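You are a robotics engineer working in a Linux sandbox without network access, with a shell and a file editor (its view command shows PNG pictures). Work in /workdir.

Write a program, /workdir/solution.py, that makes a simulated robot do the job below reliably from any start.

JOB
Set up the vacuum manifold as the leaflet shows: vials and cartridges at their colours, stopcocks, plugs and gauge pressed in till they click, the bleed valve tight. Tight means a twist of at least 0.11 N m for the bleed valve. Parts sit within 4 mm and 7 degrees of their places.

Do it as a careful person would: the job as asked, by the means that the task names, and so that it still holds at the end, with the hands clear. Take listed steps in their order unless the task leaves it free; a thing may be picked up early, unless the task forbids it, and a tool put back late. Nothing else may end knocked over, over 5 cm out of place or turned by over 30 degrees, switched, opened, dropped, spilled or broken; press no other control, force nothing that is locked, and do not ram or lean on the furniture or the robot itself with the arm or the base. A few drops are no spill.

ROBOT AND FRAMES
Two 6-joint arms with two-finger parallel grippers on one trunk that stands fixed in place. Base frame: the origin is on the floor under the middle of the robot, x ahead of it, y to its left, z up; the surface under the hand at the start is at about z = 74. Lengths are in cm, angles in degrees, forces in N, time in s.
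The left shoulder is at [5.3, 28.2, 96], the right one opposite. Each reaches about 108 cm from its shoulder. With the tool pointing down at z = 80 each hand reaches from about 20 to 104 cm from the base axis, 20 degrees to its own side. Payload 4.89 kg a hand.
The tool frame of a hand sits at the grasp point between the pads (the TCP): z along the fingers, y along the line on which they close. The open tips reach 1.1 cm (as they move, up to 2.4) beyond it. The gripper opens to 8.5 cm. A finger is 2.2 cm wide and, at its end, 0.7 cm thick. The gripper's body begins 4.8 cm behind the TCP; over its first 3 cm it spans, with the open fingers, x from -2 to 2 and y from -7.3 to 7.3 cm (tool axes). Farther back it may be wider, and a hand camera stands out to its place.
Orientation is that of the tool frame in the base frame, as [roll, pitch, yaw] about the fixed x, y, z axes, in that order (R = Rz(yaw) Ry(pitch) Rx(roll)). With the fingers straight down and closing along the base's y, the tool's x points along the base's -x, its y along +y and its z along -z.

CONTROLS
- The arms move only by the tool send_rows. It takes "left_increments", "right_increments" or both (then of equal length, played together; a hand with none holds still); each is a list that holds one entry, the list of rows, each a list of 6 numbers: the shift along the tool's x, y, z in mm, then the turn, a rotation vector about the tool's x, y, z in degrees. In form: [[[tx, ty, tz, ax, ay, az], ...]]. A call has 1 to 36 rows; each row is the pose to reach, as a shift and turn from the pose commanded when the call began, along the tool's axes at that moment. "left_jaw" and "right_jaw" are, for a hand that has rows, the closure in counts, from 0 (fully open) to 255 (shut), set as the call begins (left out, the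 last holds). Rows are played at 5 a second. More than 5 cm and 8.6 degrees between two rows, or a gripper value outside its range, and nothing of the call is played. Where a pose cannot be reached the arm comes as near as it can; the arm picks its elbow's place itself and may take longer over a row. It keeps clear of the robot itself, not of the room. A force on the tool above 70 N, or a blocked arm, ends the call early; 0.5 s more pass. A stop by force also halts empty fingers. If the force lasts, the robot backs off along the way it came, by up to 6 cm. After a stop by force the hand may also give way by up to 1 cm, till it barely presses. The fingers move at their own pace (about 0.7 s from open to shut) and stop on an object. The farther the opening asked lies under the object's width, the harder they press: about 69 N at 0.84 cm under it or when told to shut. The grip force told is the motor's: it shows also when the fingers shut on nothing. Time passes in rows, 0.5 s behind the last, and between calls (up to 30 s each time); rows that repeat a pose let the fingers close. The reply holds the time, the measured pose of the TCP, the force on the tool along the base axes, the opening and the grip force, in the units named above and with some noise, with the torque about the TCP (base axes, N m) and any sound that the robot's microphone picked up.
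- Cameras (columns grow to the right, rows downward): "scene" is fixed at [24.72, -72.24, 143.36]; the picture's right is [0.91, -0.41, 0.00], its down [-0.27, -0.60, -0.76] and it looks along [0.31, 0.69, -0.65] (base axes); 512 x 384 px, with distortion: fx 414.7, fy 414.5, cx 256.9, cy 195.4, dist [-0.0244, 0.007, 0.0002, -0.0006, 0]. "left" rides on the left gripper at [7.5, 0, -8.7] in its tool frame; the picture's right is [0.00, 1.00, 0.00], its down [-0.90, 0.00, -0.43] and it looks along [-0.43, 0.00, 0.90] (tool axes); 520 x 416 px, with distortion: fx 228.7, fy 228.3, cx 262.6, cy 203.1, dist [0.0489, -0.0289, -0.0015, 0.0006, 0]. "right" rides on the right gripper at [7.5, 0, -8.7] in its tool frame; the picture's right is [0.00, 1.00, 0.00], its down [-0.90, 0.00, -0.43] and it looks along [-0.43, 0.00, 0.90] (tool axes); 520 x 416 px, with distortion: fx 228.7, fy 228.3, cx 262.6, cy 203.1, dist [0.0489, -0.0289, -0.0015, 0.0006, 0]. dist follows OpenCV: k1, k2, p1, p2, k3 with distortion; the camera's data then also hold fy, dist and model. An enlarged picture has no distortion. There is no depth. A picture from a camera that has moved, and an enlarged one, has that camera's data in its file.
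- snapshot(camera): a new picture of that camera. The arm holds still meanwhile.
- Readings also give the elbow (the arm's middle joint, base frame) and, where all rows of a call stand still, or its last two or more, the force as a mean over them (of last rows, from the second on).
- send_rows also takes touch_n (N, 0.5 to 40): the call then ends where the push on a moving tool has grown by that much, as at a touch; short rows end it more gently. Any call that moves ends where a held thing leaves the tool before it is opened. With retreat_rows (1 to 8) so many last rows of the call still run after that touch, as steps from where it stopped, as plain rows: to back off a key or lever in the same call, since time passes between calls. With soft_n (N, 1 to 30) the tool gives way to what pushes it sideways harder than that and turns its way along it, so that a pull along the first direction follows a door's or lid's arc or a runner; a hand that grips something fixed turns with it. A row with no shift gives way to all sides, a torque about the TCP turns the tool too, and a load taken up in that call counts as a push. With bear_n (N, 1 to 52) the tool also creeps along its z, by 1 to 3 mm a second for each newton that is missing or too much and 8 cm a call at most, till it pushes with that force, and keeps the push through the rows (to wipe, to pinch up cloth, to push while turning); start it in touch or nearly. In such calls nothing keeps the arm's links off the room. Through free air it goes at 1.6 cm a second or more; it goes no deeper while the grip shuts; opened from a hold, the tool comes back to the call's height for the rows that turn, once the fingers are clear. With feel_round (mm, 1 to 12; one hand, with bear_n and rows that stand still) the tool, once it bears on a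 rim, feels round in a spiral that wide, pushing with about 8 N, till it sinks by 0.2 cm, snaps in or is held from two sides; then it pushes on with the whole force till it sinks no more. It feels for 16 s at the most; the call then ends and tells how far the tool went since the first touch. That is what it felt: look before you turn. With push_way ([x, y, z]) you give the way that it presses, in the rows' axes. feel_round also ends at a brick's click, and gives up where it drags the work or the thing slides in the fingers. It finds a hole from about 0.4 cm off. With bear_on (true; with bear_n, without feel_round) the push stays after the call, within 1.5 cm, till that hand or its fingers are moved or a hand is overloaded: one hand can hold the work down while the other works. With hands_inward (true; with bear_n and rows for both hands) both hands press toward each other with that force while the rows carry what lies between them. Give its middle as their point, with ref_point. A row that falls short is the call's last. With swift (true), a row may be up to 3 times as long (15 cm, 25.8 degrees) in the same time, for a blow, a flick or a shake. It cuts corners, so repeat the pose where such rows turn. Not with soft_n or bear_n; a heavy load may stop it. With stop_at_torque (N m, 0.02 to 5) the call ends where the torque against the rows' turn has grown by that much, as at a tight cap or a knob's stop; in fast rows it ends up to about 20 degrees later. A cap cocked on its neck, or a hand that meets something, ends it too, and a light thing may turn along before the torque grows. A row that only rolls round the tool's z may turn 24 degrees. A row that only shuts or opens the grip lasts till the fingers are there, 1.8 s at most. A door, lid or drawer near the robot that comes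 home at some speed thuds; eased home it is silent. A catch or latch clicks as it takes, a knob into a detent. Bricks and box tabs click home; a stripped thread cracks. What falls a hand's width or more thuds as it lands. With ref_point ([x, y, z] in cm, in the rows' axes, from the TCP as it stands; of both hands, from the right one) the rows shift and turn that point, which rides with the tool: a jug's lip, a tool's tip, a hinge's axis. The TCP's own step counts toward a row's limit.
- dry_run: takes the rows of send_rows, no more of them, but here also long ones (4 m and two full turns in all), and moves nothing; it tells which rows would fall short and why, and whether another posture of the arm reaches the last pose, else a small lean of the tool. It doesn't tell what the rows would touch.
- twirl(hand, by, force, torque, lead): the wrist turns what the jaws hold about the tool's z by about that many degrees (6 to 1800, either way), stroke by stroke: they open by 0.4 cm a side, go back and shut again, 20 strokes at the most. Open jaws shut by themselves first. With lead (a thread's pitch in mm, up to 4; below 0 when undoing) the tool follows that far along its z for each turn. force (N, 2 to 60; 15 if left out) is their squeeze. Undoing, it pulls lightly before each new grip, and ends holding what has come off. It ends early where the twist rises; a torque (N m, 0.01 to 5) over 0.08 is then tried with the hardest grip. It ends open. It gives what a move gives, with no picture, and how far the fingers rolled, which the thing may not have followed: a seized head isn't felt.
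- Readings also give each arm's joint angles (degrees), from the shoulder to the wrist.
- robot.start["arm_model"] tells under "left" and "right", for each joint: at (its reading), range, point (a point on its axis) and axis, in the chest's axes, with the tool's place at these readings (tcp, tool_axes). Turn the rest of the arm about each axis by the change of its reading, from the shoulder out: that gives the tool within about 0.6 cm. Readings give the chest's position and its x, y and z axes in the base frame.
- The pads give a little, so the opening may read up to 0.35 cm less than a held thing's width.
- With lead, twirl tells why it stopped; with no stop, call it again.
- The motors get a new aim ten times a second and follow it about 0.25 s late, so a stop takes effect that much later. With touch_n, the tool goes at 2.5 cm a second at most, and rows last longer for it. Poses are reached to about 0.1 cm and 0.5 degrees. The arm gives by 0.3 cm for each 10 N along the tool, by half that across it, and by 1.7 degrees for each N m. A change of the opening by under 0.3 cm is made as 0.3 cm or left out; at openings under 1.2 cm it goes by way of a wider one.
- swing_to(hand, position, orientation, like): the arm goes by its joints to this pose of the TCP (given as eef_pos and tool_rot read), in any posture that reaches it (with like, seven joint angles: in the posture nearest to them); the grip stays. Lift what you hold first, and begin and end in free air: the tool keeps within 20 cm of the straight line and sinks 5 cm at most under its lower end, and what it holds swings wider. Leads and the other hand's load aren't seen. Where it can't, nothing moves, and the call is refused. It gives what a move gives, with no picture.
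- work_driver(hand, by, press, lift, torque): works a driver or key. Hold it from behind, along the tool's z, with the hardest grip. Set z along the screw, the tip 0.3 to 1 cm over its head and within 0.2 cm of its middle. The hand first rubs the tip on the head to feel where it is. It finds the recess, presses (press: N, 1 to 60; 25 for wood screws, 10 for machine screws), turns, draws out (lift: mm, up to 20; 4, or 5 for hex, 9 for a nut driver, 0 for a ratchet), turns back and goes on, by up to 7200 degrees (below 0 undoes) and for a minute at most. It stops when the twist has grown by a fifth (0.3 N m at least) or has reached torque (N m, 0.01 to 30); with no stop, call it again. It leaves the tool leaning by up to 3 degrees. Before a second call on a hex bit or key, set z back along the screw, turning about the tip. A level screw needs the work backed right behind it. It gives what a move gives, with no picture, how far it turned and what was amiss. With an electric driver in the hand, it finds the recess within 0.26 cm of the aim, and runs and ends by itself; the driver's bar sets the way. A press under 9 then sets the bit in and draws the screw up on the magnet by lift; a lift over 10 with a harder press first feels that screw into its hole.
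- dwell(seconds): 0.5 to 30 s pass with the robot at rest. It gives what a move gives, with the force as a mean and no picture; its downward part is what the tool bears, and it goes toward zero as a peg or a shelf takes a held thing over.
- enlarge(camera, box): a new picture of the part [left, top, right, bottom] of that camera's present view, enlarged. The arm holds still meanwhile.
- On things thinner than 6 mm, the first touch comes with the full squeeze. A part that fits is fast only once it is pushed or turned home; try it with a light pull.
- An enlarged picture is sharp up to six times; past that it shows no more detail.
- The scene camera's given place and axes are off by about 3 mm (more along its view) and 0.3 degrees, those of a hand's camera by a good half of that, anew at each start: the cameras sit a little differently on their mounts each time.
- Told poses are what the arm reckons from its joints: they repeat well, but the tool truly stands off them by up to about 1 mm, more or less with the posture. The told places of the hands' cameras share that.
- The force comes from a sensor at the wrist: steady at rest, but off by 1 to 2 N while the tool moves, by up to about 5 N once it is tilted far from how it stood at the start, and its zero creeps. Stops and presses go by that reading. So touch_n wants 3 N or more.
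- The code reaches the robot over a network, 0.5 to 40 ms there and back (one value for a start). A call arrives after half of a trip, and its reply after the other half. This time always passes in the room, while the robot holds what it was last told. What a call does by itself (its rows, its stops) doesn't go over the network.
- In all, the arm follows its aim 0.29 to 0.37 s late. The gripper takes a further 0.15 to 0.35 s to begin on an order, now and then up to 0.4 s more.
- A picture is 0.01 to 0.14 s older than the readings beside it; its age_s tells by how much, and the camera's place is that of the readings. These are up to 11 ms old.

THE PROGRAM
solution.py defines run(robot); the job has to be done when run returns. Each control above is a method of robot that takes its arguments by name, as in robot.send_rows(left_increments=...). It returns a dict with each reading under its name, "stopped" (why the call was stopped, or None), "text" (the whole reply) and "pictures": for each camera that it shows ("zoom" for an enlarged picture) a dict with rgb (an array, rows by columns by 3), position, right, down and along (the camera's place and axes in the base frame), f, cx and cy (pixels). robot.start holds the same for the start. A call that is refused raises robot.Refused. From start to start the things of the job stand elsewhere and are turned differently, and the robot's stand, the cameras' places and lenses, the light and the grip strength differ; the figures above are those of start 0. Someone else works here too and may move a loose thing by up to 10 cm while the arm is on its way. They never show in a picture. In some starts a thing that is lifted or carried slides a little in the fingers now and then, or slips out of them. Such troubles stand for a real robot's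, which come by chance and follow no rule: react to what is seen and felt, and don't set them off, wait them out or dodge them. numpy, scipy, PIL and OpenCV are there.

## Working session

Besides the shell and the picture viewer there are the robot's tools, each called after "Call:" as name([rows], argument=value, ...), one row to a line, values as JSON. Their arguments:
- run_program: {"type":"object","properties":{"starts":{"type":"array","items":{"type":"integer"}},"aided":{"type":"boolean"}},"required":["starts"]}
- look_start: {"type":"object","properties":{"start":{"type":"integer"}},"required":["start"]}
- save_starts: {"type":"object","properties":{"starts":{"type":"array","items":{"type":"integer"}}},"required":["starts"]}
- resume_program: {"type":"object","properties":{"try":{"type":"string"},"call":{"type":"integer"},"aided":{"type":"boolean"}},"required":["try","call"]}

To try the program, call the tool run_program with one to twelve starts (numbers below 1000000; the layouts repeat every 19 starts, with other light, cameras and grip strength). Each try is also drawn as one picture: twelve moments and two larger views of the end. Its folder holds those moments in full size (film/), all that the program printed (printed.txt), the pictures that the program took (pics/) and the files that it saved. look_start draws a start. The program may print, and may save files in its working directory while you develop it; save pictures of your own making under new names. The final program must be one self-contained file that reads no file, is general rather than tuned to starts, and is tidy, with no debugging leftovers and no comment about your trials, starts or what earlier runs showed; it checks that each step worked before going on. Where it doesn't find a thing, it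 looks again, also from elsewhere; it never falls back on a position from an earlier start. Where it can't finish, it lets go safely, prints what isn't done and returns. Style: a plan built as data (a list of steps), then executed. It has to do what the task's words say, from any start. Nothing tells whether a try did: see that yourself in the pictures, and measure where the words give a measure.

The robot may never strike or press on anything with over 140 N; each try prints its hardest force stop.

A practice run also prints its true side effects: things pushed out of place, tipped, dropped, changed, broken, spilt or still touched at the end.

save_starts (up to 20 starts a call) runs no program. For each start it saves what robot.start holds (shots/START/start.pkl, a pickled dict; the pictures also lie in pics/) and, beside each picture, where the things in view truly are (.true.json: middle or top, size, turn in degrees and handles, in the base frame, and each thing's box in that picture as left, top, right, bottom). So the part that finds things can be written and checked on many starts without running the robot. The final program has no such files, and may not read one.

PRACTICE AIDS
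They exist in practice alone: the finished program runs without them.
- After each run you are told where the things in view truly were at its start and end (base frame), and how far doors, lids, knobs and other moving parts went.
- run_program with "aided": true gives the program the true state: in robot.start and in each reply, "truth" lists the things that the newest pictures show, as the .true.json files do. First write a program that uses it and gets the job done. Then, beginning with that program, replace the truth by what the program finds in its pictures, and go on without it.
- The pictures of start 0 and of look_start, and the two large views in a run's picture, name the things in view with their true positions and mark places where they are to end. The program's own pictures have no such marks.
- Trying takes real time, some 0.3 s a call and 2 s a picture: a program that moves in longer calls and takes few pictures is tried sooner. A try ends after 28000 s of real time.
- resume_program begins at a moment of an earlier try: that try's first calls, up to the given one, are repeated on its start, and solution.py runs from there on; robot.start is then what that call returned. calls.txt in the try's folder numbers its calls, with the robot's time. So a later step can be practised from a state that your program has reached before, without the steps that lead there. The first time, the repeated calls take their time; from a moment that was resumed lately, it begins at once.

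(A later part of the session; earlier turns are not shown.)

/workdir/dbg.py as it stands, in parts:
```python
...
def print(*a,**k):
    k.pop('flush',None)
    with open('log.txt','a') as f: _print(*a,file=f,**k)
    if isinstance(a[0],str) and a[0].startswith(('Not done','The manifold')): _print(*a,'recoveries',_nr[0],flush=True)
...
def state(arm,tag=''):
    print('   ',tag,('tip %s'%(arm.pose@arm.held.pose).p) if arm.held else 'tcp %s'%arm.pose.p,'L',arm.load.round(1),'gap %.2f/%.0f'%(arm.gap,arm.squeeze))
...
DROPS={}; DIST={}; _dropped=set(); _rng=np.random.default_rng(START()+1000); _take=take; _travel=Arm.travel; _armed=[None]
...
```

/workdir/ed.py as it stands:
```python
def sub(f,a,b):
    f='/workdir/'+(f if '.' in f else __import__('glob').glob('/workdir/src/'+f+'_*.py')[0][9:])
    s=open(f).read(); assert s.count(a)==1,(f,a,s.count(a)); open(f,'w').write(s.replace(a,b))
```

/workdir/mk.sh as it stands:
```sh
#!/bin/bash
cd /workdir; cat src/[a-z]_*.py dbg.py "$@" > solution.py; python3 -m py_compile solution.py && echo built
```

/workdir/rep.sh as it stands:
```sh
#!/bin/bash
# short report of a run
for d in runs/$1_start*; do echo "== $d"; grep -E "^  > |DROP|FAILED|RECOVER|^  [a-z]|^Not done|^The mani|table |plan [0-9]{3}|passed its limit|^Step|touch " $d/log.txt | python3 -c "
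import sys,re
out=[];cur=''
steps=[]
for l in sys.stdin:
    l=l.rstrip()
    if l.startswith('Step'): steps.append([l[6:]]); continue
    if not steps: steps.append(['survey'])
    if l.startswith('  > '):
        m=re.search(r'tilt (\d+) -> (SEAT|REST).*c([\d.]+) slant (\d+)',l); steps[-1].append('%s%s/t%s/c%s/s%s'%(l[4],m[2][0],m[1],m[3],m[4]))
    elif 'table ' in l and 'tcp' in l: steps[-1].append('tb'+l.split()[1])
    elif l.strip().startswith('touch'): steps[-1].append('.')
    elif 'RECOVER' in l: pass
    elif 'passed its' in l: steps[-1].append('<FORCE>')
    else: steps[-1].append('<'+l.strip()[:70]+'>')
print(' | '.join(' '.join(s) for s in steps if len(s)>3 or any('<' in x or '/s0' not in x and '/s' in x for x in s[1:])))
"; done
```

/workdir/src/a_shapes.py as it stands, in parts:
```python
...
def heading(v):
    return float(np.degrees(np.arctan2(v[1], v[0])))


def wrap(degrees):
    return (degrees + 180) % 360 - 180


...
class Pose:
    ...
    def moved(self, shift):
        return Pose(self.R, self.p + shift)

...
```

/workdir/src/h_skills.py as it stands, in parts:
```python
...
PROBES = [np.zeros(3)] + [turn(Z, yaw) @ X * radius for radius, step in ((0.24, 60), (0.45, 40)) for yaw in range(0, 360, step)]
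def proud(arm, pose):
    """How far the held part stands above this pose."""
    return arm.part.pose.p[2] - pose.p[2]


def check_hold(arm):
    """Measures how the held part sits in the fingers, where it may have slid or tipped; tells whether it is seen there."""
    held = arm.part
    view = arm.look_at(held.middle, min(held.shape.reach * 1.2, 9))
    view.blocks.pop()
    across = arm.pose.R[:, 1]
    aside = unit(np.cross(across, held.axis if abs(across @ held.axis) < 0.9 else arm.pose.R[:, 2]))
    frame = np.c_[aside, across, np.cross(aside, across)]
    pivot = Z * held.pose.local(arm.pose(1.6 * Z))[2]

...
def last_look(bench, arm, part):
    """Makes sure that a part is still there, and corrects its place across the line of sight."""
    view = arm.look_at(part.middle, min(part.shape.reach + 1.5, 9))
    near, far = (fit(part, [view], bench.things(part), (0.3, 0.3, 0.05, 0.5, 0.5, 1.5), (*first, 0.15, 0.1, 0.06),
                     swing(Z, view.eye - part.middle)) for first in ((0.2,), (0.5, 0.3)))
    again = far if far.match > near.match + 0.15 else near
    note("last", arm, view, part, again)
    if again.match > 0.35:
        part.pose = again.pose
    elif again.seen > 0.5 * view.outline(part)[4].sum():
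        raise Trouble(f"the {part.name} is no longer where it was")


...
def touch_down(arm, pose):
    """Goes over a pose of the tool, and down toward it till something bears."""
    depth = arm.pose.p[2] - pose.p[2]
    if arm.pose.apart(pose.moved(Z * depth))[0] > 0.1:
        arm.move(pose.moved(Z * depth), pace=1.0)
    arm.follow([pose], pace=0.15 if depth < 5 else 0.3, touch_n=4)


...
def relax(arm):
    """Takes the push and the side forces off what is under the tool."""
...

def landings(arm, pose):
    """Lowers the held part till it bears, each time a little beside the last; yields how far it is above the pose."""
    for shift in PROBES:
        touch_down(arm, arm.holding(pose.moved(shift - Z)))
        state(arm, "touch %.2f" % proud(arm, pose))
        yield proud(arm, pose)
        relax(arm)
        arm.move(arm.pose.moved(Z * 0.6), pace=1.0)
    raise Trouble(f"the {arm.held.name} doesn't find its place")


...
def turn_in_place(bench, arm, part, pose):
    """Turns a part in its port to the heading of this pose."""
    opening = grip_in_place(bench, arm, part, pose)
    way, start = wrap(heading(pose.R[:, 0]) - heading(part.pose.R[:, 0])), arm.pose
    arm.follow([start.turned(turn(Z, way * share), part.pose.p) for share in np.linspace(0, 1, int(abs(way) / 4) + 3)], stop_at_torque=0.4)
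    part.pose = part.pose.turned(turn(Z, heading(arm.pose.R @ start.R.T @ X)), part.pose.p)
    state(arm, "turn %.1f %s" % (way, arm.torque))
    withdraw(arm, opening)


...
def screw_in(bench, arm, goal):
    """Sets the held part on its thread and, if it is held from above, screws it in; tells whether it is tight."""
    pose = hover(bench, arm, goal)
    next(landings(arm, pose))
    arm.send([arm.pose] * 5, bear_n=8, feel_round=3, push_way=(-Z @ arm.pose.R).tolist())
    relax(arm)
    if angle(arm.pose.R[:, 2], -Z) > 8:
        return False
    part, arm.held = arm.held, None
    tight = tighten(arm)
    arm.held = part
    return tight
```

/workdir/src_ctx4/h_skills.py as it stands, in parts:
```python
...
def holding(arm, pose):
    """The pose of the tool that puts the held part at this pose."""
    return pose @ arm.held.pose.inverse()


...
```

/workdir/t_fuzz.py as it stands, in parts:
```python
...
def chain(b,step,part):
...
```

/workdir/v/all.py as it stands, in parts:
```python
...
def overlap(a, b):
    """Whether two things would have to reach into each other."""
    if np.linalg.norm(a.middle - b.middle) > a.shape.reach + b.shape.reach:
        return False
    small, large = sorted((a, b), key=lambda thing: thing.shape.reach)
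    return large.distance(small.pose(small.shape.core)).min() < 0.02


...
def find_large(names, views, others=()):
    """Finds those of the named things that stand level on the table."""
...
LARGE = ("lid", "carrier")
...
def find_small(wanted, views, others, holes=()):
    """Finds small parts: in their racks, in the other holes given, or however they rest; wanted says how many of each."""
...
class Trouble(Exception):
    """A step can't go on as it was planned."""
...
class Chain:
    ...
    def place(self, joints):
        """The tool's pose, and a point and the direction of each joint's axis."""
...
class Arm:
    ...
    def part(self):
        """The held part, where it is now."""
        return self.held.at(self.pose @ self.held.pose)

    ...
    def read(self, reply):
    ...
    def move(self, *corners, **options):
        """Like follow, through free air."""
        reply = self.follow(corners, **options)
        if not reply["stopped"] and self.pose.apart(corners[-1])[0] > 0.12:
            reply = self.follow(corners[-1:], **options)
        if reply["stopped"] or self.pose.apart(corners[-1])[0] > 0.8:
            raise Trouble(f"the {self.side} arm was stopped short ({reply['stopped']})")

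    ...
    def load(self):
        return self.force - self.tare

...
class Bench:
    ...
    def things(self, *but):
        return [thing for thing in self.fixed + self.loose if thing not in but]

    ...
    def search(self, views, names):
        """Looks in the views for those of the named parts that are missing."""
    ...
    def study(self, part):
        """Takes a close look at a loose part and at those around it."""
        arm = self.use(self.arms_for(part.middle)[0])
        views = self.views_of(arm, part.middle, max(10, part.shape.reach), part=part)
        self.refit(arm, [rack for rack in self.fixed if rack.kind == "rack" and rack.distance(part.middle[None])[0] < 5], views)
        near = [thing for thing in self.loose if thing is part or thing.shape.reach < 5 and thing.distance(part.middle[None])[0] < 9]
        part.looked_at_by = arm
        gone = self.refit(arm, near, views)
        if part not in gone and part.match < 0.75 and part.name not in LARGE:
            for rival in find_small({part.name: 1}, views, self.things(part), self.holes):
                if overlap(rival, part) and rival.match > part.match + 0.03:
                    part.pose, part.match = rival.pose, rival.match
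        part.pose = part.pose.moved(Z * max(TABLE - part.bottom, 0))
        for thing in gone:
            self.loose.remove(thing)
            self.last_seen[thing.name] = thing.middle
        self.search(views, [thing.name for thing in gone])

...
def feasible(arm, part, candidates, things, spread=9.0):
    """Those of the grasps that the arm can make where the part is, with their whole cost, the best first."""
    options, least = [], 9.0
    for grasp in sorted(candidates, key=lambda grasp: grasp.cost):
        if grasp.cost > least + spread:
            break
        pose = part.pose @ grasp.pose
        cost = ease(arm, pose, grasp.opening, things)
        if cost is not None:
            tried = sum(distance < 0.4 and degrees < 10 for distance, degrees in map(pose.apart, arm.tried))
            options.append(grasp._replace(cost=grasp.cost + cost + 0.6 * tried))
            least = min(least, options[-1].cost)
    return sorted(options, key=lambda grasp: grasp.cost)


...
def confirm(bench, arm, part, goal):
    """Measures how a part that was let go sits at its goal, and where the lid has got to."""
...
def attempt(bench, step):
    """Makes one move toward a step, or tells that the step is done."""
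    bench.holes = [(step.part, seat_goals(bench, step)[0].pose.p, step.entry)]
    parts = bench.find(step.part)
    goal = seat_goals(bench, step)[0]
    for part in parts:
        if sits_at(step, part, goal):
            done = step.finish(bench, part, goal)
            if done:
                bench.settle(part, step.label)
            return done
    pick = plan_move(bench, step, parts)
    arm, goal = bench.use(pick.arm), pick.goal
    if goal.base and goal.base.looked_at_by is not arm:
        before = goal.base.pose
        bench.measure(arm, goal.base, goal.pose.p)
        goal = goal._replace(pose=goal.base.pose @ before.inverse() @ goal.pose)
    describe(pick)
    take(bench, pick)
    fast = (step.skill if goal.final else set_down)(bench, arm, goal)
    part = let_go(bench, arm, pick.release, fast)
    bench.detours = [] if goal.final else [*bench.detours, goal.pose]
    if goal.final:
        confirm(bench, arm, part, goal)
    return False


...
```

```bash
cd /workdir && cat > e.py <<'E'
from ed import sub
sub('h','''    check_hold(arm)
    pose, part''','''    if not check_hold(arm) and goal.base:
        raise Trouble(f"the {arm.held.name} isn't held as it should be")
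    pose, part''')
sub('h','''def landings(arm, pose):
    """Lowers the held part till it bears, each time a little beside the last; yields how far it is above the pose."""
    for shift in PROBES:
        touch_down(arm, arm.holding(pose.moved(shift - Z)))
        state(arm, "touch %.2f" % proud(arm, pose))
        yield proud(arm, pose)
        relax(arm)
        arm.move(arm.pose.moved(Z * 0.6), pace=1.0)
''','''def landings(arm, pose, entry):
    """Lowers the held part till it bears, and again a little aside while that is on the rim; yields its height over the pose."""
    for shift in PROBES:
        touch_down(arm, arm.holding(pose.moved(shift - Z)))
        height = proud(arm, pose)
        state(arm, "touch %.2f" % height)
        yield height
        relax(arm)
        arm.move(arm.pose.moved(Z * (min(entry, 1.5) + 0.5)), pace=1.0)
        if abs(height - entry) > 0.45:
            break
''')
s=open('/workdir/src/h_skills.py').read().replace('landings(arm, pose):','landings(arm, pose, goal.entry):').replace('landings(arm, pose))','landings(arm, pose, goal.entry))'); open('/workdir/src/h_skills.py','w').write(s)
sub('e','''        if part not in gone and part.match < 0.75 and part.name not in LARGE:
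            for rival in find_small({part.name: 1}, views, self.things(part), self.holes):
                if overlap(rival, part) and rival.match > part.match + 0.03:
''','''        if part not in gone and part.match < 0.75:
            others, large = self.things(part), part.name in LARGE
            for rival in find_large([part.name], views, others) if large else find_small({part.name: 1}, views, others, self.holes):
                if (large or overlap(rival, part)) and rival.match > part.match + 0.03:
''')
sub('h','''    if again.match > 0.35:
        part.pose = again.pose''','''    if again.match > (0.5 if part.name in LARGE else 0.35):
        part.pose = again.pose''')
sub('f','distance < 0.4 and degrees < 10','distance < 1.5 and degrees < 20')
sub('i','''    if goal.final:
        confirm(bench, arm, part, goal)''','''    arm.tried.clear()
    if goal.final:
        confirm(bench, arm, part, goal)''')
sub('h','''    way, start = wrap(heading(pose.R[:, 0]) - heading(part.pose.R[:, 0])), arm.pose
''','''    way, start = wrap(heading(pose.R[:, 0]) - heading(part.pose.R[:, 0])), arm.pose
    if abs(arm.joints[-1] + way * arm.chain.place(arm.joints)[2][-1, 2]) > 180:
        way -= 360 * np.sign(way)
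''')
E
python3 e.py; grep -n "landings(" src/h_skills.py; python3 - <<'E'
import pickle
s=pickle.load(open('/workdir/shots/0/start.pkl','rb')); print(s['arm_model']['right']['range'])
E
grep -h "turn -\?[0-9]" runs/02[2-5]*/log.txt | cut -c1-90 | awk '{print $2}' | tr '\n' ' '; grep -B8 -A8 "^    turn" runs/025_start100/log.txt | sed -n 1,30p | cut -c1-200
```

```text
177:def landings(arm, pose, entry):
194:    for height in landings(arm, pose, goal.entry):
205:    for height in landings(arm, pose, goal.entry):
277:    next(landings(arm, pose, goal.entry))
[[-170.0, 170.0], [-95.0, 112.0], [0.0, 0.0], [2.0, 164.0], [-66.0, 273.0], [-170.0, 170.0], [-175.0, 175.0]]
14.1 -166.3 179.3 -167.0 147.0 -162.4 -59.0 -179.8 14.6 88.9 163.8 13.6 -150.1 -165.1 -165.1 -164.2 -165.5 15.2 178.5 13.4 -165.8 -150.4 -166.0 12.9 -167.0 -165.0 -166.2 14.1 -167.8 -179.9 -86.8 -166.7 -30.0 -15.1 178.8 -94.9 -166.8 14.3 109.7 -165.9 -58.8 88.6 -165.3 -165.6 14.4 164.1 14.6     press 11 tip [60.34 -3.79 84.12] L [-0.9 -0.9 20.5] gap 1.92/58
   t1105 r [60.08 -5.85 87.99] F [ 3.2  0.  16.8] gap 1.92/58N | heard: snap
    press 2 tip [60.31 -3.8  83.63] L [ 0.7 -0.5 15.9] gap 1.92/58
    relax tip [60.27 -3.83 83.62] L [1.8 1.4 1.8] gap 1.92/57
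 [49] confirm stopcock m0.64 tip shift [0.01 0.01 0.01] turn [ 0.2 -0.3 -1. ] err [0.1  0.06 0.06] tilt 0/1 yaw 166/166
     off [-0.01  0.01 -0.01] tilt 0.0 yaw 1.0
 [50] last stopcock m0.62 tip shift [-0.03  0.05 -0.01] turn [-0.2  0.1  0.3] err [0.08 0.1  0.08] tilt 0/1 yaw 166/166
    grip tcp [60.26 -3.71 90.24] L [-2.8 -0.9  0.1] gap 1.28/58
    turn 14.1 [ 0.03 -0.11  0.06] tcp [60.26 -3.72 90.24] L [-3.5 -0.9 -1.5] gap 1.28/57
 [51] confirm stopcock m0.63 tip shift [-0.01  0.01  0.04] turn [ 0.1 -0.8 -0. ] err [0.05 0.01 0.05] tilt 1/1 yaw -180/-180
     off [ 0.01  0.01 -0.04] tilt 0.5 yaw 0.0
Step: stopcock at green
   plan 5s
  > right stopcock [ 53.7  -36.26  74.95] tilt 93 -> REST [45.   -9.65 74.65] c1.8 slant 110 handtilt 17>20 ex2
 [52] last stopcock m0.86 tip shift [ 0.01 -0.02  0.  ] turn [-0.2  0.   0.3] err [0.1  0.03 0.04] tilt 93/92 yaw -61/35
   t1164 r [ 52.15 -37.24  76.58] F [-1.   0.1 -1. ] gap 3.12/0N | stopped in row 8 (right hand): TOUCH
    table -0.30 tcp [ 52.15 -37.24  76.58] L [-3.5 -0.4 -1.9] gap 3.12/0
--
    press 10 tip [60.16 -0.76 83.84] L [-1.6  1.2 19.6] gap 1.92/57
   t1246 r [60.37  1.28 87.94] F [-1.5  2.8 20.6] gap 1.92/58N | heard: snap
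    press 2 tip [60.16 -0.81 83.57] L [ 0.1  2.7 20.4] gap 1.92/58
    relax tip [60.19 -0.8  83.57] L [2.9 0.5 0.2] gap 1.92/58
 [57] confirm stopcock m0.70 tip shift [-0.03 -0.18  0.12] turn [ 0.3 -0.5 -2.2] err [ 0.05 -0.02  0.01] tilt 0/1 yaw -13/-14
     off [ 0.03 -0.18 -0.12] tilt 0.1 yaw 2.2
 [58] last stopcock m0.80 tip shift [-0.05 -0.   -0.02] turn [ 0.1 -0.  -0.1] err [0.04 0.02 0.04] tilt 0/1 yaw -13/-14
    grip tcp [60.21 -0.73 90.11] L [ 0.7 -0.3  0.3] gap 1.28/57
    turn -167.8 [0.02 0.07 0.07] tcp [60.33 -0.71 90.11] L [ 2.  -0.6 -0.5] gap 1.28/58
 [59] confirm stopcock m0.69 tip shift [-0.02  0.01  0.01] turn [ 0.9 -0.4  1.1] err [0.04 0.03 0.04] tilt 1/1 yaw 179/179
     off [ 0.02  0.01 -0.01] tilt 0.8 yaw 1.1
Step: stopcock at yellow
```

```bash
cd /workdir && cat > st2.py <<'E'
import glob,re,numpy as np
n=0
for f in sorted(glob.glob('runs/0*/log.txt')):
    if int(f[5:8])<11: continue
    L=open(f).read().split('\n'); g=None; lifts=0
    for i,l in enumerate(L):
        if l.startswith('  > '): what=l[4:70]
        if 'grip tcp' in l: g=np.array(re.search(r'\[(.*?)\]',l)[1].split(),float); lifts+=1
        if 'left the tool' in l and not any('DROP' in x for x in L[i-3:i]):
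            p=np.array(re.search(r'\[(.*?)\]',l)[1].split(),float); print(f[5:-8],'lift',lifts,what.split('[')[0],'REST' if 'REST' in what else '','d %.1f up %.1f'%(np.linalg.norm((p-g)[:2]),p[2]-g[2]),re.search(r'row \d+',l)[0])
E
python3 st2.py
```

```text
016_start13 lift 6 left green vial   d 15.5 up 15.9 row 11
017_start1 lift 1 right valve   d 2.0 up 10.9 row 4
017_start21 lift 4 left carrier   d 6.1 up 12.0 row 5
019_start11 lift 3 right valve   d 4.7 up 10.2 row 10
020_start10 lift 9 right lid   d 0.0 up 3.8 row 5
020_start11 lift 5 left carrier   d 0.0 up 3.9 row 5
020_start15 lift 8 left carrier   d 0.1 up 4.0 row 6
021_start29 lift 2 left carrier   d 0.0 up 3.9 row 5
022_start53 lift 4 left blue vial   d 22.8 up 17.3 row 15
022_start53 lift 10 left blue vial  REST d 0.0 up 4.0 row 6
023_start20 lift 17 right stopcock  REST d 24.7 up -13.4 row 3
023_start53 lift 8 right lid   d 0.1 up 3.7 row 5
023_start53 lift 15 right stopcock   d 31.6 up 23.2 row 27
023_start54 lift 19 right stopcock  REST d 20.2 up -13.5 row 1
025_start100 lift 11 right plug  REST d 13.1 up 5.9 row 8
025_start100 lift 25 right stopcock  REST d 8.7 up 6.0 row 14
025_start106 lift 1 right valve   d 9.3 up 7.0 row 10
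025_start106 lift 8 left green vial   d 13.0 up 16.6 row 14
025_start110 lift 17 right stopcock   d 20.0 up 17.3 row 16
```

```bash
cd /workdir && cat > v/cfg.py <<'E'
for s in (120,121,122): SUB[s]=('carrier','vial'); DROPS[s]={'vial':1.0}; DIST[s]=(18,48)
for s in (123,124): SUB[s]=('lid','plug','stopcock','cartridge'); DROPS[s]={'plug':1.0,'stopcock':0.5,'cartridge':0.75}; DIST[s]=(15,55)
E
./mk.sh v/cfg.py
```

```text
built
```

Call:
run_program(starts=[120,121,122,123,124,111], aided=true)

```text
start 120: the program ran to its end; ended at 967 s after 478 calls; force stops 0; side effects: none; picture: runs/026_start120/film.png
truly, at the start (base frame, cm): vial carrier middle [44.6, 24.5, 78.3], turned -90.0 degrees; manifold lid middle [47.2, -7.8, 76.2], turned -89.0 degrees; red-banded vial middle [54.2, 18.2, 78.2], turned -86.0 degrees; red-banded cartridge middle [81.0, 10.7, 77.7], turned 135.0 degrees; yellow-banded vial middle [53.6, 27.0, 78.2], turned -86.0 degrees; yellow-banded cartridge middle [69.2, -0.1, 77.7], turned -88.0 degrees; green-banded vial middle [54.5, 13.8, 78.2], turned -86.0 degrees; green-banded cartridge middle [73.5, 28.4, 77.7], turned -91.0 degrees; blue-banded vial middle [53.9, 22.6, 78.2], turned -86.0 degrees; blue-banded cartridge middle [74.0, 18.8, 77.7], turned -97.0 degrees; luer stopcock middle [44.3, -25.6, 74.6], turned 174.0 degrees; luer stopcock middle [53.5, -38.9, 74.6], turned -29.0 degrees; luer stopcock middle [57.1, -41.1, 77.2], turned -92.0 degrees; luer stopcock middle [56.9, -45.5, 77.2], turned -92.0 degrees; blanking plug middle [51.1, -29.1, 74.7], turned 60.0 degrees; blanking plug middle [50.0, -40.2, 74.7], turned -27.0 degrees
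truly, at the end (base frame, cm): vial carrier middle [60.2, -7.6, 79.3], turned -90.0 degrees; manifold lid middle [47.2, -7.8, 76.2], turned -89.0 degrees; red-banded vial middle [60.1, -1.1, 79.2], turned 119.0 degrees; red-banded cartridge middle [81.0, 10.7, 77.7], turned 135.0 degrees; yellow-banded vial middle [60.1, -4.3, 79.2], turned 65.0 degrees; yellow-banded cartridge middle [69.2, -0.1, 77.7], turned -88.0 degrees; green-banded vial middle [60.2, -10.8, 79.2], turned -16.0 degrees; green-banded cartridge middle [73.5, 28.4, 77.7], turned -91.0 degrees; blue-banded vial middle [61.8, 0.0, 80.1], turned 4.0 degrees; blue-banded cartridge middle [74.0, 18.8, 77.7], turned -97.0 degrees; luer stopcock middle [44.3, -25.6, 74.6], turned 174.0 degrees; luer stopcock middle [53.5, -38.9, 74.6], turned -29.0 degrees; luer stopcock middle [57.1, -41.1, 77.2], turned -92.0 degrees; luer stopcock middle [56.9, -45.5, 77.2], turned -92.0 degrees; blanking plug middle [51.1, -29.1, 74.7], turned 60.0 degrees; blanking plug middle [50.0, -40.2, 74.7], turned -27.0 degrees
Not done: blue vial recoveries 7

start 121: the program ran to its end; ended at 1711 s after 908 calls; force stops 0; side effects: none; picture: runs/026_start121/film.png
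truly, at the start (base frame, cm): vial carrier middle [49.7, 25.7, 78.3], turned -90.0 degrees; manifold lid middle [52.9, -8.3, 76.2], turned -74.0 degrees; red-banded vial middle [58.8, 24.3, 78.2], turned -101.0 degrees; red-banded cartridge middle [87.6, 27.5, 77.7], turned -122.0 degrees; yellow-banded vial middle [60.5, 32.9, 78.2], turned -101.0 degrees; yellow-banded cartridge middle [78.9, 15.3, 77.7], turned -136.0 degrees; green-banded vial middle [58.0, 20.0, 78.2], turned -101.0 degrees; green-banded cartridge middle [83.7, 40.9, 77.7], turned 107.0 degrees; blue-banded vial middle [59.6, 28.6, 78.2], turned -101.0 degrees; blue-banded cartridge middle [72.7, 12.4, 77.7], turned -43.0 degrees; luer stopcock middle [65.6, -23.1, 74.6], turned -93.0 degrees; luer stopcock middle [59.2, -31.4, 75.1], turned -131.0 degrees; luer stopcock middle [54.5, -43.9, 74.6], turned -148.0 degrees; luer stopcock middle [66.8, -45.3, 74.6], turned 50.0 degrees; blanking plug middle [50.6, -24.0, 74.7], turned -60.0 degrees; blanking plug middle [56.3, -32.3, 74.7], turned -169.0 degrees
truly, at the end (base frame, cm): vial carrier middle [65.4, -2.6, 79.3], turned -90.0 degrees; manifold lid middle [52.9, -8.3, 76.2], turned -74.0 degrees; red-banded vial middle [65.2, 3.8, 79.2], turned -73.0 degrees; red-banded cartridge middle [87.6, 27.5, 77.7], turned -122.0 degrees; yellow-banded vial middle [65.4, 0.7, 79.2], turned 68.0 degrees; yellow-banded cartridge middle [78.9, 15.3, 77.7], turned -136.0 degrees; green-banded vial middle [63.2, -3.0, 80.0], turned 0.0 degrees; green-banded cartridge middle [83.7, 40.9, 77.7], turned 107.0 degrees; blue-banded vial middle [65.3, -9.0, 79.2], turned -116.0 degrees; blue-banded cartridge middle [72.7, 12.4, 77.7], turned -43.0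 degrees; luer stopcock middle [65.6, -23.1, 74.6], turned -93.0 degrees; luer stopcock middle [59.2, -31.4, 75.1], turned -131.0 degrees; luer stopcock middle [54.5, -43.9, 74.6], turned -148.0 degrees; luer stopcock middle [66.8, -45.3, 74.6], turned 50.0 degrees; blanking plug middle [50.6, -24.0, 74.7], turned -60.0 degrees; blanking plug middle [56.3, -32.3, 74.7], turned -169.0 degrees
Not done: green vial recoveries 7

start 122: the program ran to its end; ended at 862 s after 456 calls; force stops 0; side effects: none; picture: runs/026_start122/film.png
truly, at the start (base frame, cm): vial carrier middle [55.1, 30.6, 78.3], turned -92.0 degrees; manifold lid middle [58.1, 3.7, 76.2], turned 78.0 degrees; red-banded vial middle [66.0, 25.9, 78.2], turned -97.0 degrees; red-banded cartridge middle [89.1, 33.9, 77.7], turned -177.0 degrees; yellow-banded vial middle [67.2, 34.6, 78.2], turned -97.0 degrees; yellow-banded cartridge middle [82.0, 12.3, 77.7], turned 82.0 degrees; green-banded vial middle [65.4, 21.6, 78.2], turned -97.0 degrees; green-banded cartridge middle [77.4, 45.1, 77.7], turned -171.0 degrees; blue-banded vial middle [66.6, 30.3, 78.2], turned -97.0 degrees; blue-banded cartridge middle [76.8, 27.8, 78.5], turned -90.0 degrees; luer stopcock middle [63.1, -18.5, 74.6], turned -137.0 degrees; luer stopcock middle [63.0, -23.1, 74.6], turned 49.0 degrees; luer stopcock middle [68.1, -34.7, 77.2], turned -97.0 degrees; luer stopcock middle [65.9, -41.8, 77.2], turned 157.0 degrees; blanking plug middle [52.6, -12.3, 74.7], turned -19.0 degrees; blanking plug middle [53.9, -18.0, 74.7], turned -91.0 degrees
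truly, at the end (base frame, cm): vial carrier middle [70.3, 2.4, 79.3], turned -90.0 degrees; manifold lid middle [58.1, 3.7, 76.2], turned 78.0 degrees; red-banded vial middle [70.2, 8.9, 79.2], turned 48.0 degrees; red-banded cartridge middle [89.1, 33.9, 77.7], turned -177.0 degrees; yellow-banded vial middle [70.2, 5.7, 79.2], turned 124.0 degrees; yellow-banded cartridge middle [82.0, 12.3, 77.7], turned 82.0 degrees; green-banded vial middle [70.3, -0.8, 79.2], turned -99.0 degrees; green-banded cartridge middle [77.4, 45.1, 77.7], turned -171.0 degrees; blue-banded vial middle [70.2, -4.0, 79.2], turned 122.0 degrees; blue-banded cartridge middle [76.8, 27.8, 78.5], turned -90.0 degrees; luer stopcock middle [63.1, -18.5, 74.6], turned -137.0 degrees; luer stopcock middle [63.0, -23.1, 74.6], turned 49.0 degrees; luer stopcock middle [68.1, -34.7, 77.2], turned -97.0 degrees; luer stopcock middle [65.9, -41.8, 77.2], turned 157.0 degrees; blanking plug middle [52.6, -12.3, 74.7], turned -19.0 degrees; blanking plug middle [53.9, -18.0, 74.7], turned -91.0 degrees
The manifold is set up. recoveries 4

start 123: the program ran to its end; ended at 5776 s after 2831 calls; force stops 0; side effects: se cock0 on the floor; se plug0 on the floor; picture: runs/026_start123/film.png
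truly, at the start (base frame, cm): vial carrier middle [39.5, 28.5, 78.3], turned -93.0 degrees; manifold lid middle [43.3, -7.8, 76.2], turned 94.0 degrees; red-banded vial middle [50.5, 24.6, 78.2], turned -77.0 degrees; red-banded cartridge middle [68.7, 16.8, 77.7], turned -105.0 degrees; yellow-banded vial middle [48.6, 33.1, 78.2], turned -77.0 degrees; yellow-banded cartridge middle [64.8, 5.1, 77.7], turned 30.0 degrees; green-banded vial middle [51.5, 20.3, 78.2], turned -77.0 degrees; green-banded cartridge middle [66.9, 42.1, 77.7], turned -84.0 degrees; blue-banded vial middle [49.5, 28.8, 78.2], turned -77.0 degrees; blue-banded cartridge middle [72.1, 12.7, 77.7], turned -108.0 degrees; luer stopcock middle [47.2, -29.3, 74.6], turned -171.0 degrees; luer stopcock middle [49.1, -33.5, 75.1], turned -133.0 degrees; luer stopcock middle [51.5, -38.2, 77.2], turned -90.0 degrees; luer stopcock middle [42.7, -45.8, 74.6], turned -179.0 degrees; blanking plug middle [34.0, -29.0, 74.7], turned -123.0 degrees; blanking plug middle [36.0, -35.4, 74.7], turned -129.0 degrees
truly, at the end (base frame, cm): vial carrier middle [39.5, 28.5, 78.3], turned -93.0 degrees; manifold lid middle [55.2, -2.6, 85.4], turned 90.0 degrees; red-banded vial middle [50.5, 24.6, 78.2], turned -77.0 degrees; red-banded cartridge middle [55.2, 3.8, 88.3], turned -10.0 degrees; yellow-banded vial middle [48.6, 33.1, 78.2], turned -77.0 degrees; yellow-banded cartridge middle [55.2, 0.6, 90.9], turned 44.0 degrees; green-banded vial middle [51.5, 20.3, 78.2], turned -77.0 degrees; green-banded cartridge middle [55.2, -5.7, 91.0], turned -30.0 degrees; blue-banded vial middle [49.5, 28.8, 78.2], turned -77.0 degrees; blue-banded cartridge middle [55.2, -8.9, 90.9], turned -94.0 degrees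; blanking plug middle [55.2, -12.2, 86.0], turned 18.0 degrees; vacuum gauge middle [60.7, -25.1, 76.2], turned 64.0 degrees; bleed valve middle [67.8, -29.3, 75.6], turned 123.0 degrees; stopcock stand middle [51.8, -36.0, 75.5], turned -90.0 degrees; plug stand middle [41.0, -32.8, 75.0], turned -94.0 degrees; vial stand middle [50.0, 26.7, 75.8], turned -77.0 degrees
Not done: left plug, stopcock at red, red cartridge recoveries 20

start 124: the program ran to its end; ended at 2277 s after 1061 calls; force stops 0; side effects: se plug0 on the floor; picture: runs/026_start124/film.png
truly, at the start (base frame, cm): vial carrier middle [40.6, 29.8, 78.3], turned -91.0 degrees; manifold lid middle [42.1, -5.9, 76.2], turned 80.0 degrees; red-banded vial middle [50.7, 25.8, 78.2], turned -94.0 degrees; red-banded cartridge middle [61.9, 28.3, 78.5], turned -90.0 degrees; yellow-banded vial middle [51.3, 34.6, 78.2], turned -94.0 degrees; yellow-banded cartridge middle [67.4, 3.8, 77.7], turned -145.0 degrees; green-banded vial middle [50.4, 21.5, 78.2], turned -94.0 degrees; green-banded cartridge middle [68.8, 20.5, 77.7], turned -32.0 degrees; blue-banded vial middle [51.0, 30.2, 78.2], turned -94.0 degrees; blue-banded cartridge middle [65.5, 12.8, 77.7], turned 31.0 degrees; luer stopcock middle [53.9, -23.9, 74.6], turned -114.0 degrees; luer stopcock middle [54.9, -36.3, 74.8], turned -32.0 degrees; luer stopcock middle [51.5, -38.2, 77.2], turned -90.0 degrees; luer stopcock middle [58.8, -46.3, 74.6], turned -153.0 degrees; blanking plug middle [42.4, -40.6, 74.7], turned 112.0 degrees; blanking plug middle [35.3, -39.6, 74.7], turned 96.0 degrees
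truly, at the end (base frame, cm): vial carrier middle [40.6, 29.8, 78.3], turned -91.0 degrees; manifold lid middle [55.3, -2.4, 85.4], turned 90.0 degrees; red-banded vial middle [50.7, 25.8, 78.2], turned -94.0 degrees; red-banded cartridge middle [55.3, 4.0, 90.9], turned -165.0 degrees; yellow-banded vial middle [51.3, 34.6, 78.2], turned -94.0 degrees; yellow-banded cartridge middle [55.4, 0.8, 90.9], turned -138.0 degrees; green-banded vial middle [50.4, 21.5, 78.2], turned -94.0 degrees; green-banded cartridge middle [55.4, -5.6, 91.0], turned -9.0 degrees; blue-banded vial middle [51.0, 30.2, 78.2], turned -94.0 degrees; blue-banded cartridge middle [55.3, -8.8, 90.9], turned 45.0 degrees; luer stopcock middle [55.0, 4.0, 85.9], turned -90.0 degrees; luer stopcock middle [55.0, -5.6, 85.9], turned -90.0 degrees; luer stopcock middle [55.0, 0.8, 85.9], turned -91.0 degrees; luer stopcock middle [55.0, -8.8, 85.9], turned -90.0 degrees; blanking plug middle [55.3, -12.0, 86.0], turned 88.0 degrees; vacuum gauge middle [75.6, -34.2, 76.2], turned 178.0 degrees
Not done: left plug recoveries 14

start 111: the program ran to its end; ended at 1513 s after 698 calls; force stops 0; side effects: none; picture: runs/026_start111/film.png
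truly, at the start (base frame, cm): vial carrier middle [38.5, 28.8, 78.3], turned -95.0 degrees; manifold lid middle [42.7, -1.7, 76.3], turned -67.0 degrees; red-banded vial middle [48.6, 21.6, 78.2], turned -90.0 degrees; red-banded cartridge middle [56.2, 26.0, 77.7], turned 33.0 degrees; yellow-banded vial middle [48.6, 30.4, 78.2], turned -90.0 degrees; yellow-banded cartridge middle [63.7, 12.4, 77.7], turned 77.0 degrees; green-banded vial middle [48.6, 17.2, 78.2], turned -90.0 degrees; green-banded cartridge middle [63.1, 45.6, 77.7], turned -30.0 degrees; blue-banded vial middle [48.6, 26.0, 78.2], turned -90.0 degrees; blue-banded cartridge middle [75.2, 16.3, 77.7], turned 128.0 degrees; luer stopcock middle [49.1, -18.2, 74.6], turned 180.0 degrees; luer stopcock middle [46.2, -24.4, 74.6], turned 104.0 degrees; luer stopcock middle [55.4, -37.8, 74.6], turned 132.0 degrees; luer stopcock middle [42.7, -41.8, 74.6], turned 53.0 degrees; blanking plug middle [38.6, -21.6, 74.7], turned 91.0 degrees; blanking plug middle [35.5, -36.1, 74.7], turned -79.0 degrees
truly, at the end (base frame, cm): vial carrier middle [55.3, -2.6, 79.3], turned -90.0 degrees; manifold lid middle [55.3, -2.6, 85.4], turned -90.0 degrees; red-banded vial middle [55.2, 3.8, 79.2], turned -30.0 degrees; red-banded cartridge middle [56.2, 26.0, 77.7], turned 33.0 degrees; yellow-banded vial middle [55.2, 0.6, 79.2], turned -135.0 degrees; yellow-banded cartridge middle [63.7, 12.4, 77.7], turned 77.0 degrees; green-banded vial middle [55.2, -5.7, 79.2], turned -120.0 degrees; green-banded cartridge middle [63.1, 45.6, 77.7], turned -30.0 degrees; blue-banded vial middle [55.2, -9.0, 79.2], turned -60.0 degrees; blue-banded cartridge middle [75.2, 16.3, 77.7], turned 128.0 degrees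; luer stopcock middle [49.2, -8.3, 74.6], turned -22.0 degrees; luer stopcock middle [55.0, 0.6, 85.9], turned -90.0 degrees; luer stopcock middle [54.9, -5.8, 86.0], turned -91.0 degrees; luer stopcock middle [54.9, -9.0, 86.0], turned -91.0 degrees; blanking plug middle [55.2, -12.2, 86.0], turned -1.0 degrees; vacuum gauge middle [58.1, -19.2, 79.8], turned -124.0 degrees
Not done: stopcock at red, blue cartridge, green cartridge, yellow cartridge, red cartridge recoveries 7
```

```bash
cd /workdir; ./rep.sh 026 | cut -c1-2500
```

```text
== runs/026_start111
carrier lS/t0/c0.1/s0 <the carrier is no longer where it was> lS/t0/c0.1/s0 . | right plug rS/t90/c0.6/s42 tb-0.15 . | left plug rS/t92/c0.7/s42 tb-0.19 . | stopcock at blue rS/t90/c1.2/s54 tb-0.22 . | stopcock at green rR/t92/c1.9/s92 . rS/t91/c1.5/s54 tb-0.23 . | stopcock at yellow rR/t90/c1.5/s90 tb-0.23 . rS/t90/c0.9/s42 tb-0.23 . | stopcock at red rR/t90/c3.2/s90 tb-0.43 . rS/t91/c1.2/s54 tb-0.19 <the stopcock slipped out of the fingers> rR/t90/c3.4/s94 <the fingers missed the stopcock> <there is no way to take the stopcock> <there is no way to take the stopcock> <there is no way to take the stopcock> <there is no way to take the stopcock> <Not done: stopcock at red, blue cartridge, green cartridge, yellow car>
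== runs/026_start120
blue vial lS/t0/c0.1/s0 <DROP blue vial [61.83 -3.88 89.85]> <the blue vial slipped out of the fingers> <there is no way to take the blue vial> <there is no way to take the blue vial> <FAILED blue vial> | green vial lS/t0/c0.5/s0 <DROP green vial [57.22  8.15 94.38]> <the green vial slipped out of the fingers> lR/t90/c1.6/s90 <the green vial slipped out of the fingers> lR/t90/c1.9/s90 . lR/t89/c2.3/s54 tb-0.26 . lS/t0/c0.5/s0 . | yellow vial lS/t0/c0.5/s0 <DROP yellow vial [57.64 19.36 94.67]> <the yellow vial slipped out of the fingers> lR/t90/c1.4/s90 . lR/t88/c2.3/s54 tb-0.33 . lS/t0/c0.6/s0 . | red vial lS/t0/c0.8/s0 <DROP red vial [57.84 10.49 94.23]> <the red vial slipped out of the fingers> lR/t90/c2.2/s66 . lS/t0/c0.8/s0 . <Not done: blue vial>
== runs/026_start121
blue vial lS/t0/c0.1/s0 <DROP blue vial [66.25 -3.86 94.19]> <the blue vial slipped out of the fingers> rS/t13/c1.5/s0 . . | green vial lS/t0/c0.8/s0 <DROP green vial [65.01  1.09 94.35]> <the green vial slipped out of the fingers> <no green vial is found> <no green vial is found> <FAILED green vial> | yellow vial lS/t0/c0.5/s0 <DROP yellow vial [65.07 20.23 94.29]> <the yellow vial slipped out of the fingers> lR/t89/c1.2/s89 . lR/t89/c2.3/s54 tb-0.33 . lS/t0/c0.5/s0 . <the yellow vial doesn't find its place> lR/t90/c2.0/s90 . lR/t90/c3.3/s66 tb-0.25 . lS/t0/c0.5/s0 . | red vial lS/t0/c0.8/s0 <DROP red vial [62.12 17.6  94.1 ]> <the red vial slipped out of the fingers> lR/t89/c1.2/s89 . lR/t90/c2.4/s54 . lS/t0/c0.8/s0 . <Not done: green vial>
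== runs/026_start122
blue vial lS/t0/c0.1/s0 <DROP blue vial [71.57  3.85 94.07]> <the blue vial slipped out of the fingers> rR/t90/c2.2/s90 . rR/t89/c2.6/s42 . . . . . lS/t0/c0.1/s0 . | green vial lS/t0/c0.7/s0 <DROP green vial [70.45  1.56 93.78]> <the green vial slipped out of the fingers> | yellow vial lS/t0/c0.5/s0 <DROP yellow vial [71.06 13.41 94.  ]> <the yellow vial slipped out of the fingers> lR/t18/c3.0/s30 . lS/t0/c0.6/s0 . | red vial lS/t0/c0.7/s0 <DROP red vial [70.21 10.57 93.81]> <the red vial slipped out of the fingers> lS/t30/c1.1/s0 . <The manifold is set up.>
== runs/026_start123
right plug rS/t89/c1.0/s90 tb-0.22 <DROP plug [ 43.55 -15.7   86.29]> <the plug slipped out of the fingers> rR/t89/c1.5/s89 tb-0.20 . rS/t90/c1.0/s90 <the plug slipped out of the fingers> rR/t91/c1.7/s110 tb-0.23 . rS/t90/c0.9/s90 . | left plug rR/t93/c1.9/s110 tb-0.27 <DROP stopcock [ 42.99 -19.16  80.45]> <the stopcock slipped out of the fingers> <no plug is found> rS/t84/c0.5/s42 <the plug is no longer where it was> rS/t84/c0.8/s30 <the plug is no longer where it was> <FAILED left plug> | stopcock at green rR/t104/c1.2/s110 <DROP stopcock [ 61.09 -47.9   80.94]> <the stopcock slipped out of the fingers> rR/t89/c1.0/s130 tb-0.26 . rS/t91/c1.4/s42 tb-0.22 <the stopcock slipped out of the fingers> rS/t91/c1.8/s54 <the stopcock slipped out of the fingers> rR/t90/c1.3/s130 tb-0.23 . rS/t90/c0.9/s42 tb-0.21 . | stopcock at yellow rR/t90/c1.3/s90 . rS/t91/c1.0/s54 tb-0.24 <the stopcock slipped out of the fingers> rS/t90/c0.7/s42 tb-0.12 . | stopcock at red <no stopcock is found> <no stopcock is found> <FAILED stopcock at red> | stopcock at red <no stopcock is found> <no stopcock is found> <FAILED stopcock at red> | green cartridge lS/t0/c0.1/s0 <DROP green cartridge [59.21  0.23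 92.5 ]> <the green cartridge slipped out of the fingers> rS/t89/c0.8/s78 tb-0.30 . | red cartridge lS/t0/c0.1/s0 <DROP red cartridge [59.74  7.21 91.06]> <the red cartridge slipped out of the fingers> lS/t90/c1.3/s42 . <no red cartridge is found> <no red cartridge is found> <FAILED red cartridge> | red cartridge <no red cartridge is found> <no red cartridge is found> <FAILED red cartridge> <Not done: left plug, stopcock at red, red cartridge>
== runs/026_start124
right plug rS/t91/c0.6/s42 tb-0.21 <DROP plug [ 42.03 -38.87  80.18]> <the plug slipped out of the fingers> rR/t89/c1.4/s89 tb-0.30 . rS/t89/c1.0/s90 . | left plug rS/t96/c0.9/s42 <the plug is no longer where it was> rS/t96/c1.0/s54 <the plug is no longer where it was> rS/t96/c1.5/s42 <the plug is no longer where it was> rR/t96/c1.5/s71 <the plug is no longer where it was> rR/t96/c1.6/s66 <the plug is no longer where it was> rS/t96/c1.6/s54 <the plug is no longer where it was> <FAILED left plug> | stopcock at blue rS/t0/c0.2/s0 <DROP stopcock [ 54.72 -29.72  92.82]> <the stopcock slipped out of the fingers> rS/t90/c2.0/s66 tb-0.11 . | stopcock at green rR/t90/c2.1/s90 <the stopcock slipped out of the fingers> rR/t93/c2.0/s93 tb-0.14 <DROP stopcock [ 62.88 -50.46  80.46]> <the stopcock slipped out of the fingers> rS/t91/c1.0/s42 tb-0.15 . | stopcock at yellow rR/t90/c1.2/s110 tb-0.22 <DROP stopcock [ 42.46 -14.87  80.33]> <the stopcock slipped out of the fingers> rR/t90/c1.8/s90 tb-0.22 <the stopcock slipped out of the fingers> rS/t90/c0.8/s54 tb-0.28 . | stopcock at red rR/t91/c2.1/s97 tb-0.42 . rS/t90/c0.9/s42 tb-0.21 . | green cartridge lS/t0/c0.1/s0 <DROP green cartridge [59.36 -0.65 91.83]> <the green cartridge slipped out of the fingers> rS/t88/c0.7/s66 . | yellow cartridge rS/t0/c0.1/s0 <DROP yellow cartridge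 [60.16  2.16 90.67]> <the yellow cartridge slipped out of the fingers> rR/t87/c1.7/s87 . rS/t88/c0.3/s54 . | red cartridge lS/t0/c0.1/s0 . <Not done: left plug>
```

```bash
cd /workdir && ls && wc -l src/*.py && cat mk.sh && cat v/cfg.py && cat rep.sh
```

```text
__pycache__
dbg.py
dev.py
dv.py
e.py
ed.py
exp.py
explib.py
mk.sh
mkfinal.py
mont.py
nt.py
ortho.py
pics
pics.py
rep.sh
runs
shots
solution.py
src
src_ctx3
src_ctx4
src_ctx5
src_ctx6
src_ctx7
src_ctx8
st.py
st2.py
start0
sv
t_a17.py
t_a25.py
t_a25b.py
t_big.py
t_big2.py
t_body.py
t_body2.py
t_cal.py
t_cal2.py
t_dim.py
t_dim2.py
t_dis.py
t_dis2.py
t_dis3.py
t_dis4.py
t_fail.py
t_fall.py
t_fing.py
t_fp.py
t_fuzz.py
t_fuzzc.py
t_g.py
t_g6.py
t_g7.py
t_h1.py
t_hold.py
t_leaf.py
t_mount.py
t_plan.py
t_prof.py
t_rim.py
t_run.py
t_small.py
t_surv.py
t_tank.py
t_vial.py
t_vial2.py
t_w2.py
t_why.py
t_x.py
tr.py
tri.py
tune.py
v
x1.py
x2.py
x3.py
xlib.py
   364 src/a_shapes.py
   175 src/b_vision.py
   312 src/c_search.py
   268 src/d_arm.py
   236 src/e_bench.py
   180 src/f_grasp.py
   147 src/g_moves.py
   285 src/h_skills.py
   190 src/i_plan.py
  2157 total
#!/bin/bash
cd /workdir; cat src/[a-z]_*.py dbg.py "$@" > solution.py; python3 -m py_compile solution.py && echo built
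for s in (120,121,122): SUB[s]=('carrier','vial'); DROPS[s]={'vial':1.0}; DIST[s]=(18,48)
for s in (123,124): SUB[s]=('lid','plug','stopcock','cartridge'); DROPS[s]={'plug':1.0,'stopcock':0.5,'cartridge':0.75}; DIST[s]=(15,55)
#!/bin/bash
# short report of a run
for d in runs/$1_start*; do echo "== $d"; grep -E "^  > |DROP|FAILED|RECOVER|^  [a-z]|^Not done|^The mani|table |plan [0-9]{3}|passed its limit|^Step|touch " $d/log.txt | python3 -c "
import sys,re
out=[];cur=''
steps=[]
for l in sys.stdin:
    l=l.rstrip()
    if l.startswith('Step'): steps.append([l[6:]]); continue
    if not steps: steps.append(['survey'])
    if l.startswith('  > '):
        m=re.search(r'tilt (\d+) -> (SEAT|REST).*c([\d.]+) slant (\d+)',l); steps[-1].append('%s%s/t%s/c%s/s%s'%(l[4],m[2][0],m[1],m[3],m[4]))
    elif 'table ' in l and 'tcp' in l: steps[-1].append('tb'+l.split()[1])
    elif l.strip().startswith('touch'): steps[-1].append('.')
    elif 'RECOVER' in l: pass
    elif 'passed its' in l: steps[-1].append('<FORCE>')
    else: steps[-1].append('<'+l.strip()[:70]+'>')
print(' | '.join(' '.join(s) for s in steps if len(s)>3 or any('<' in x or '/s0' not in x and '/s' in x for x in s[1:])))
"; done
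```

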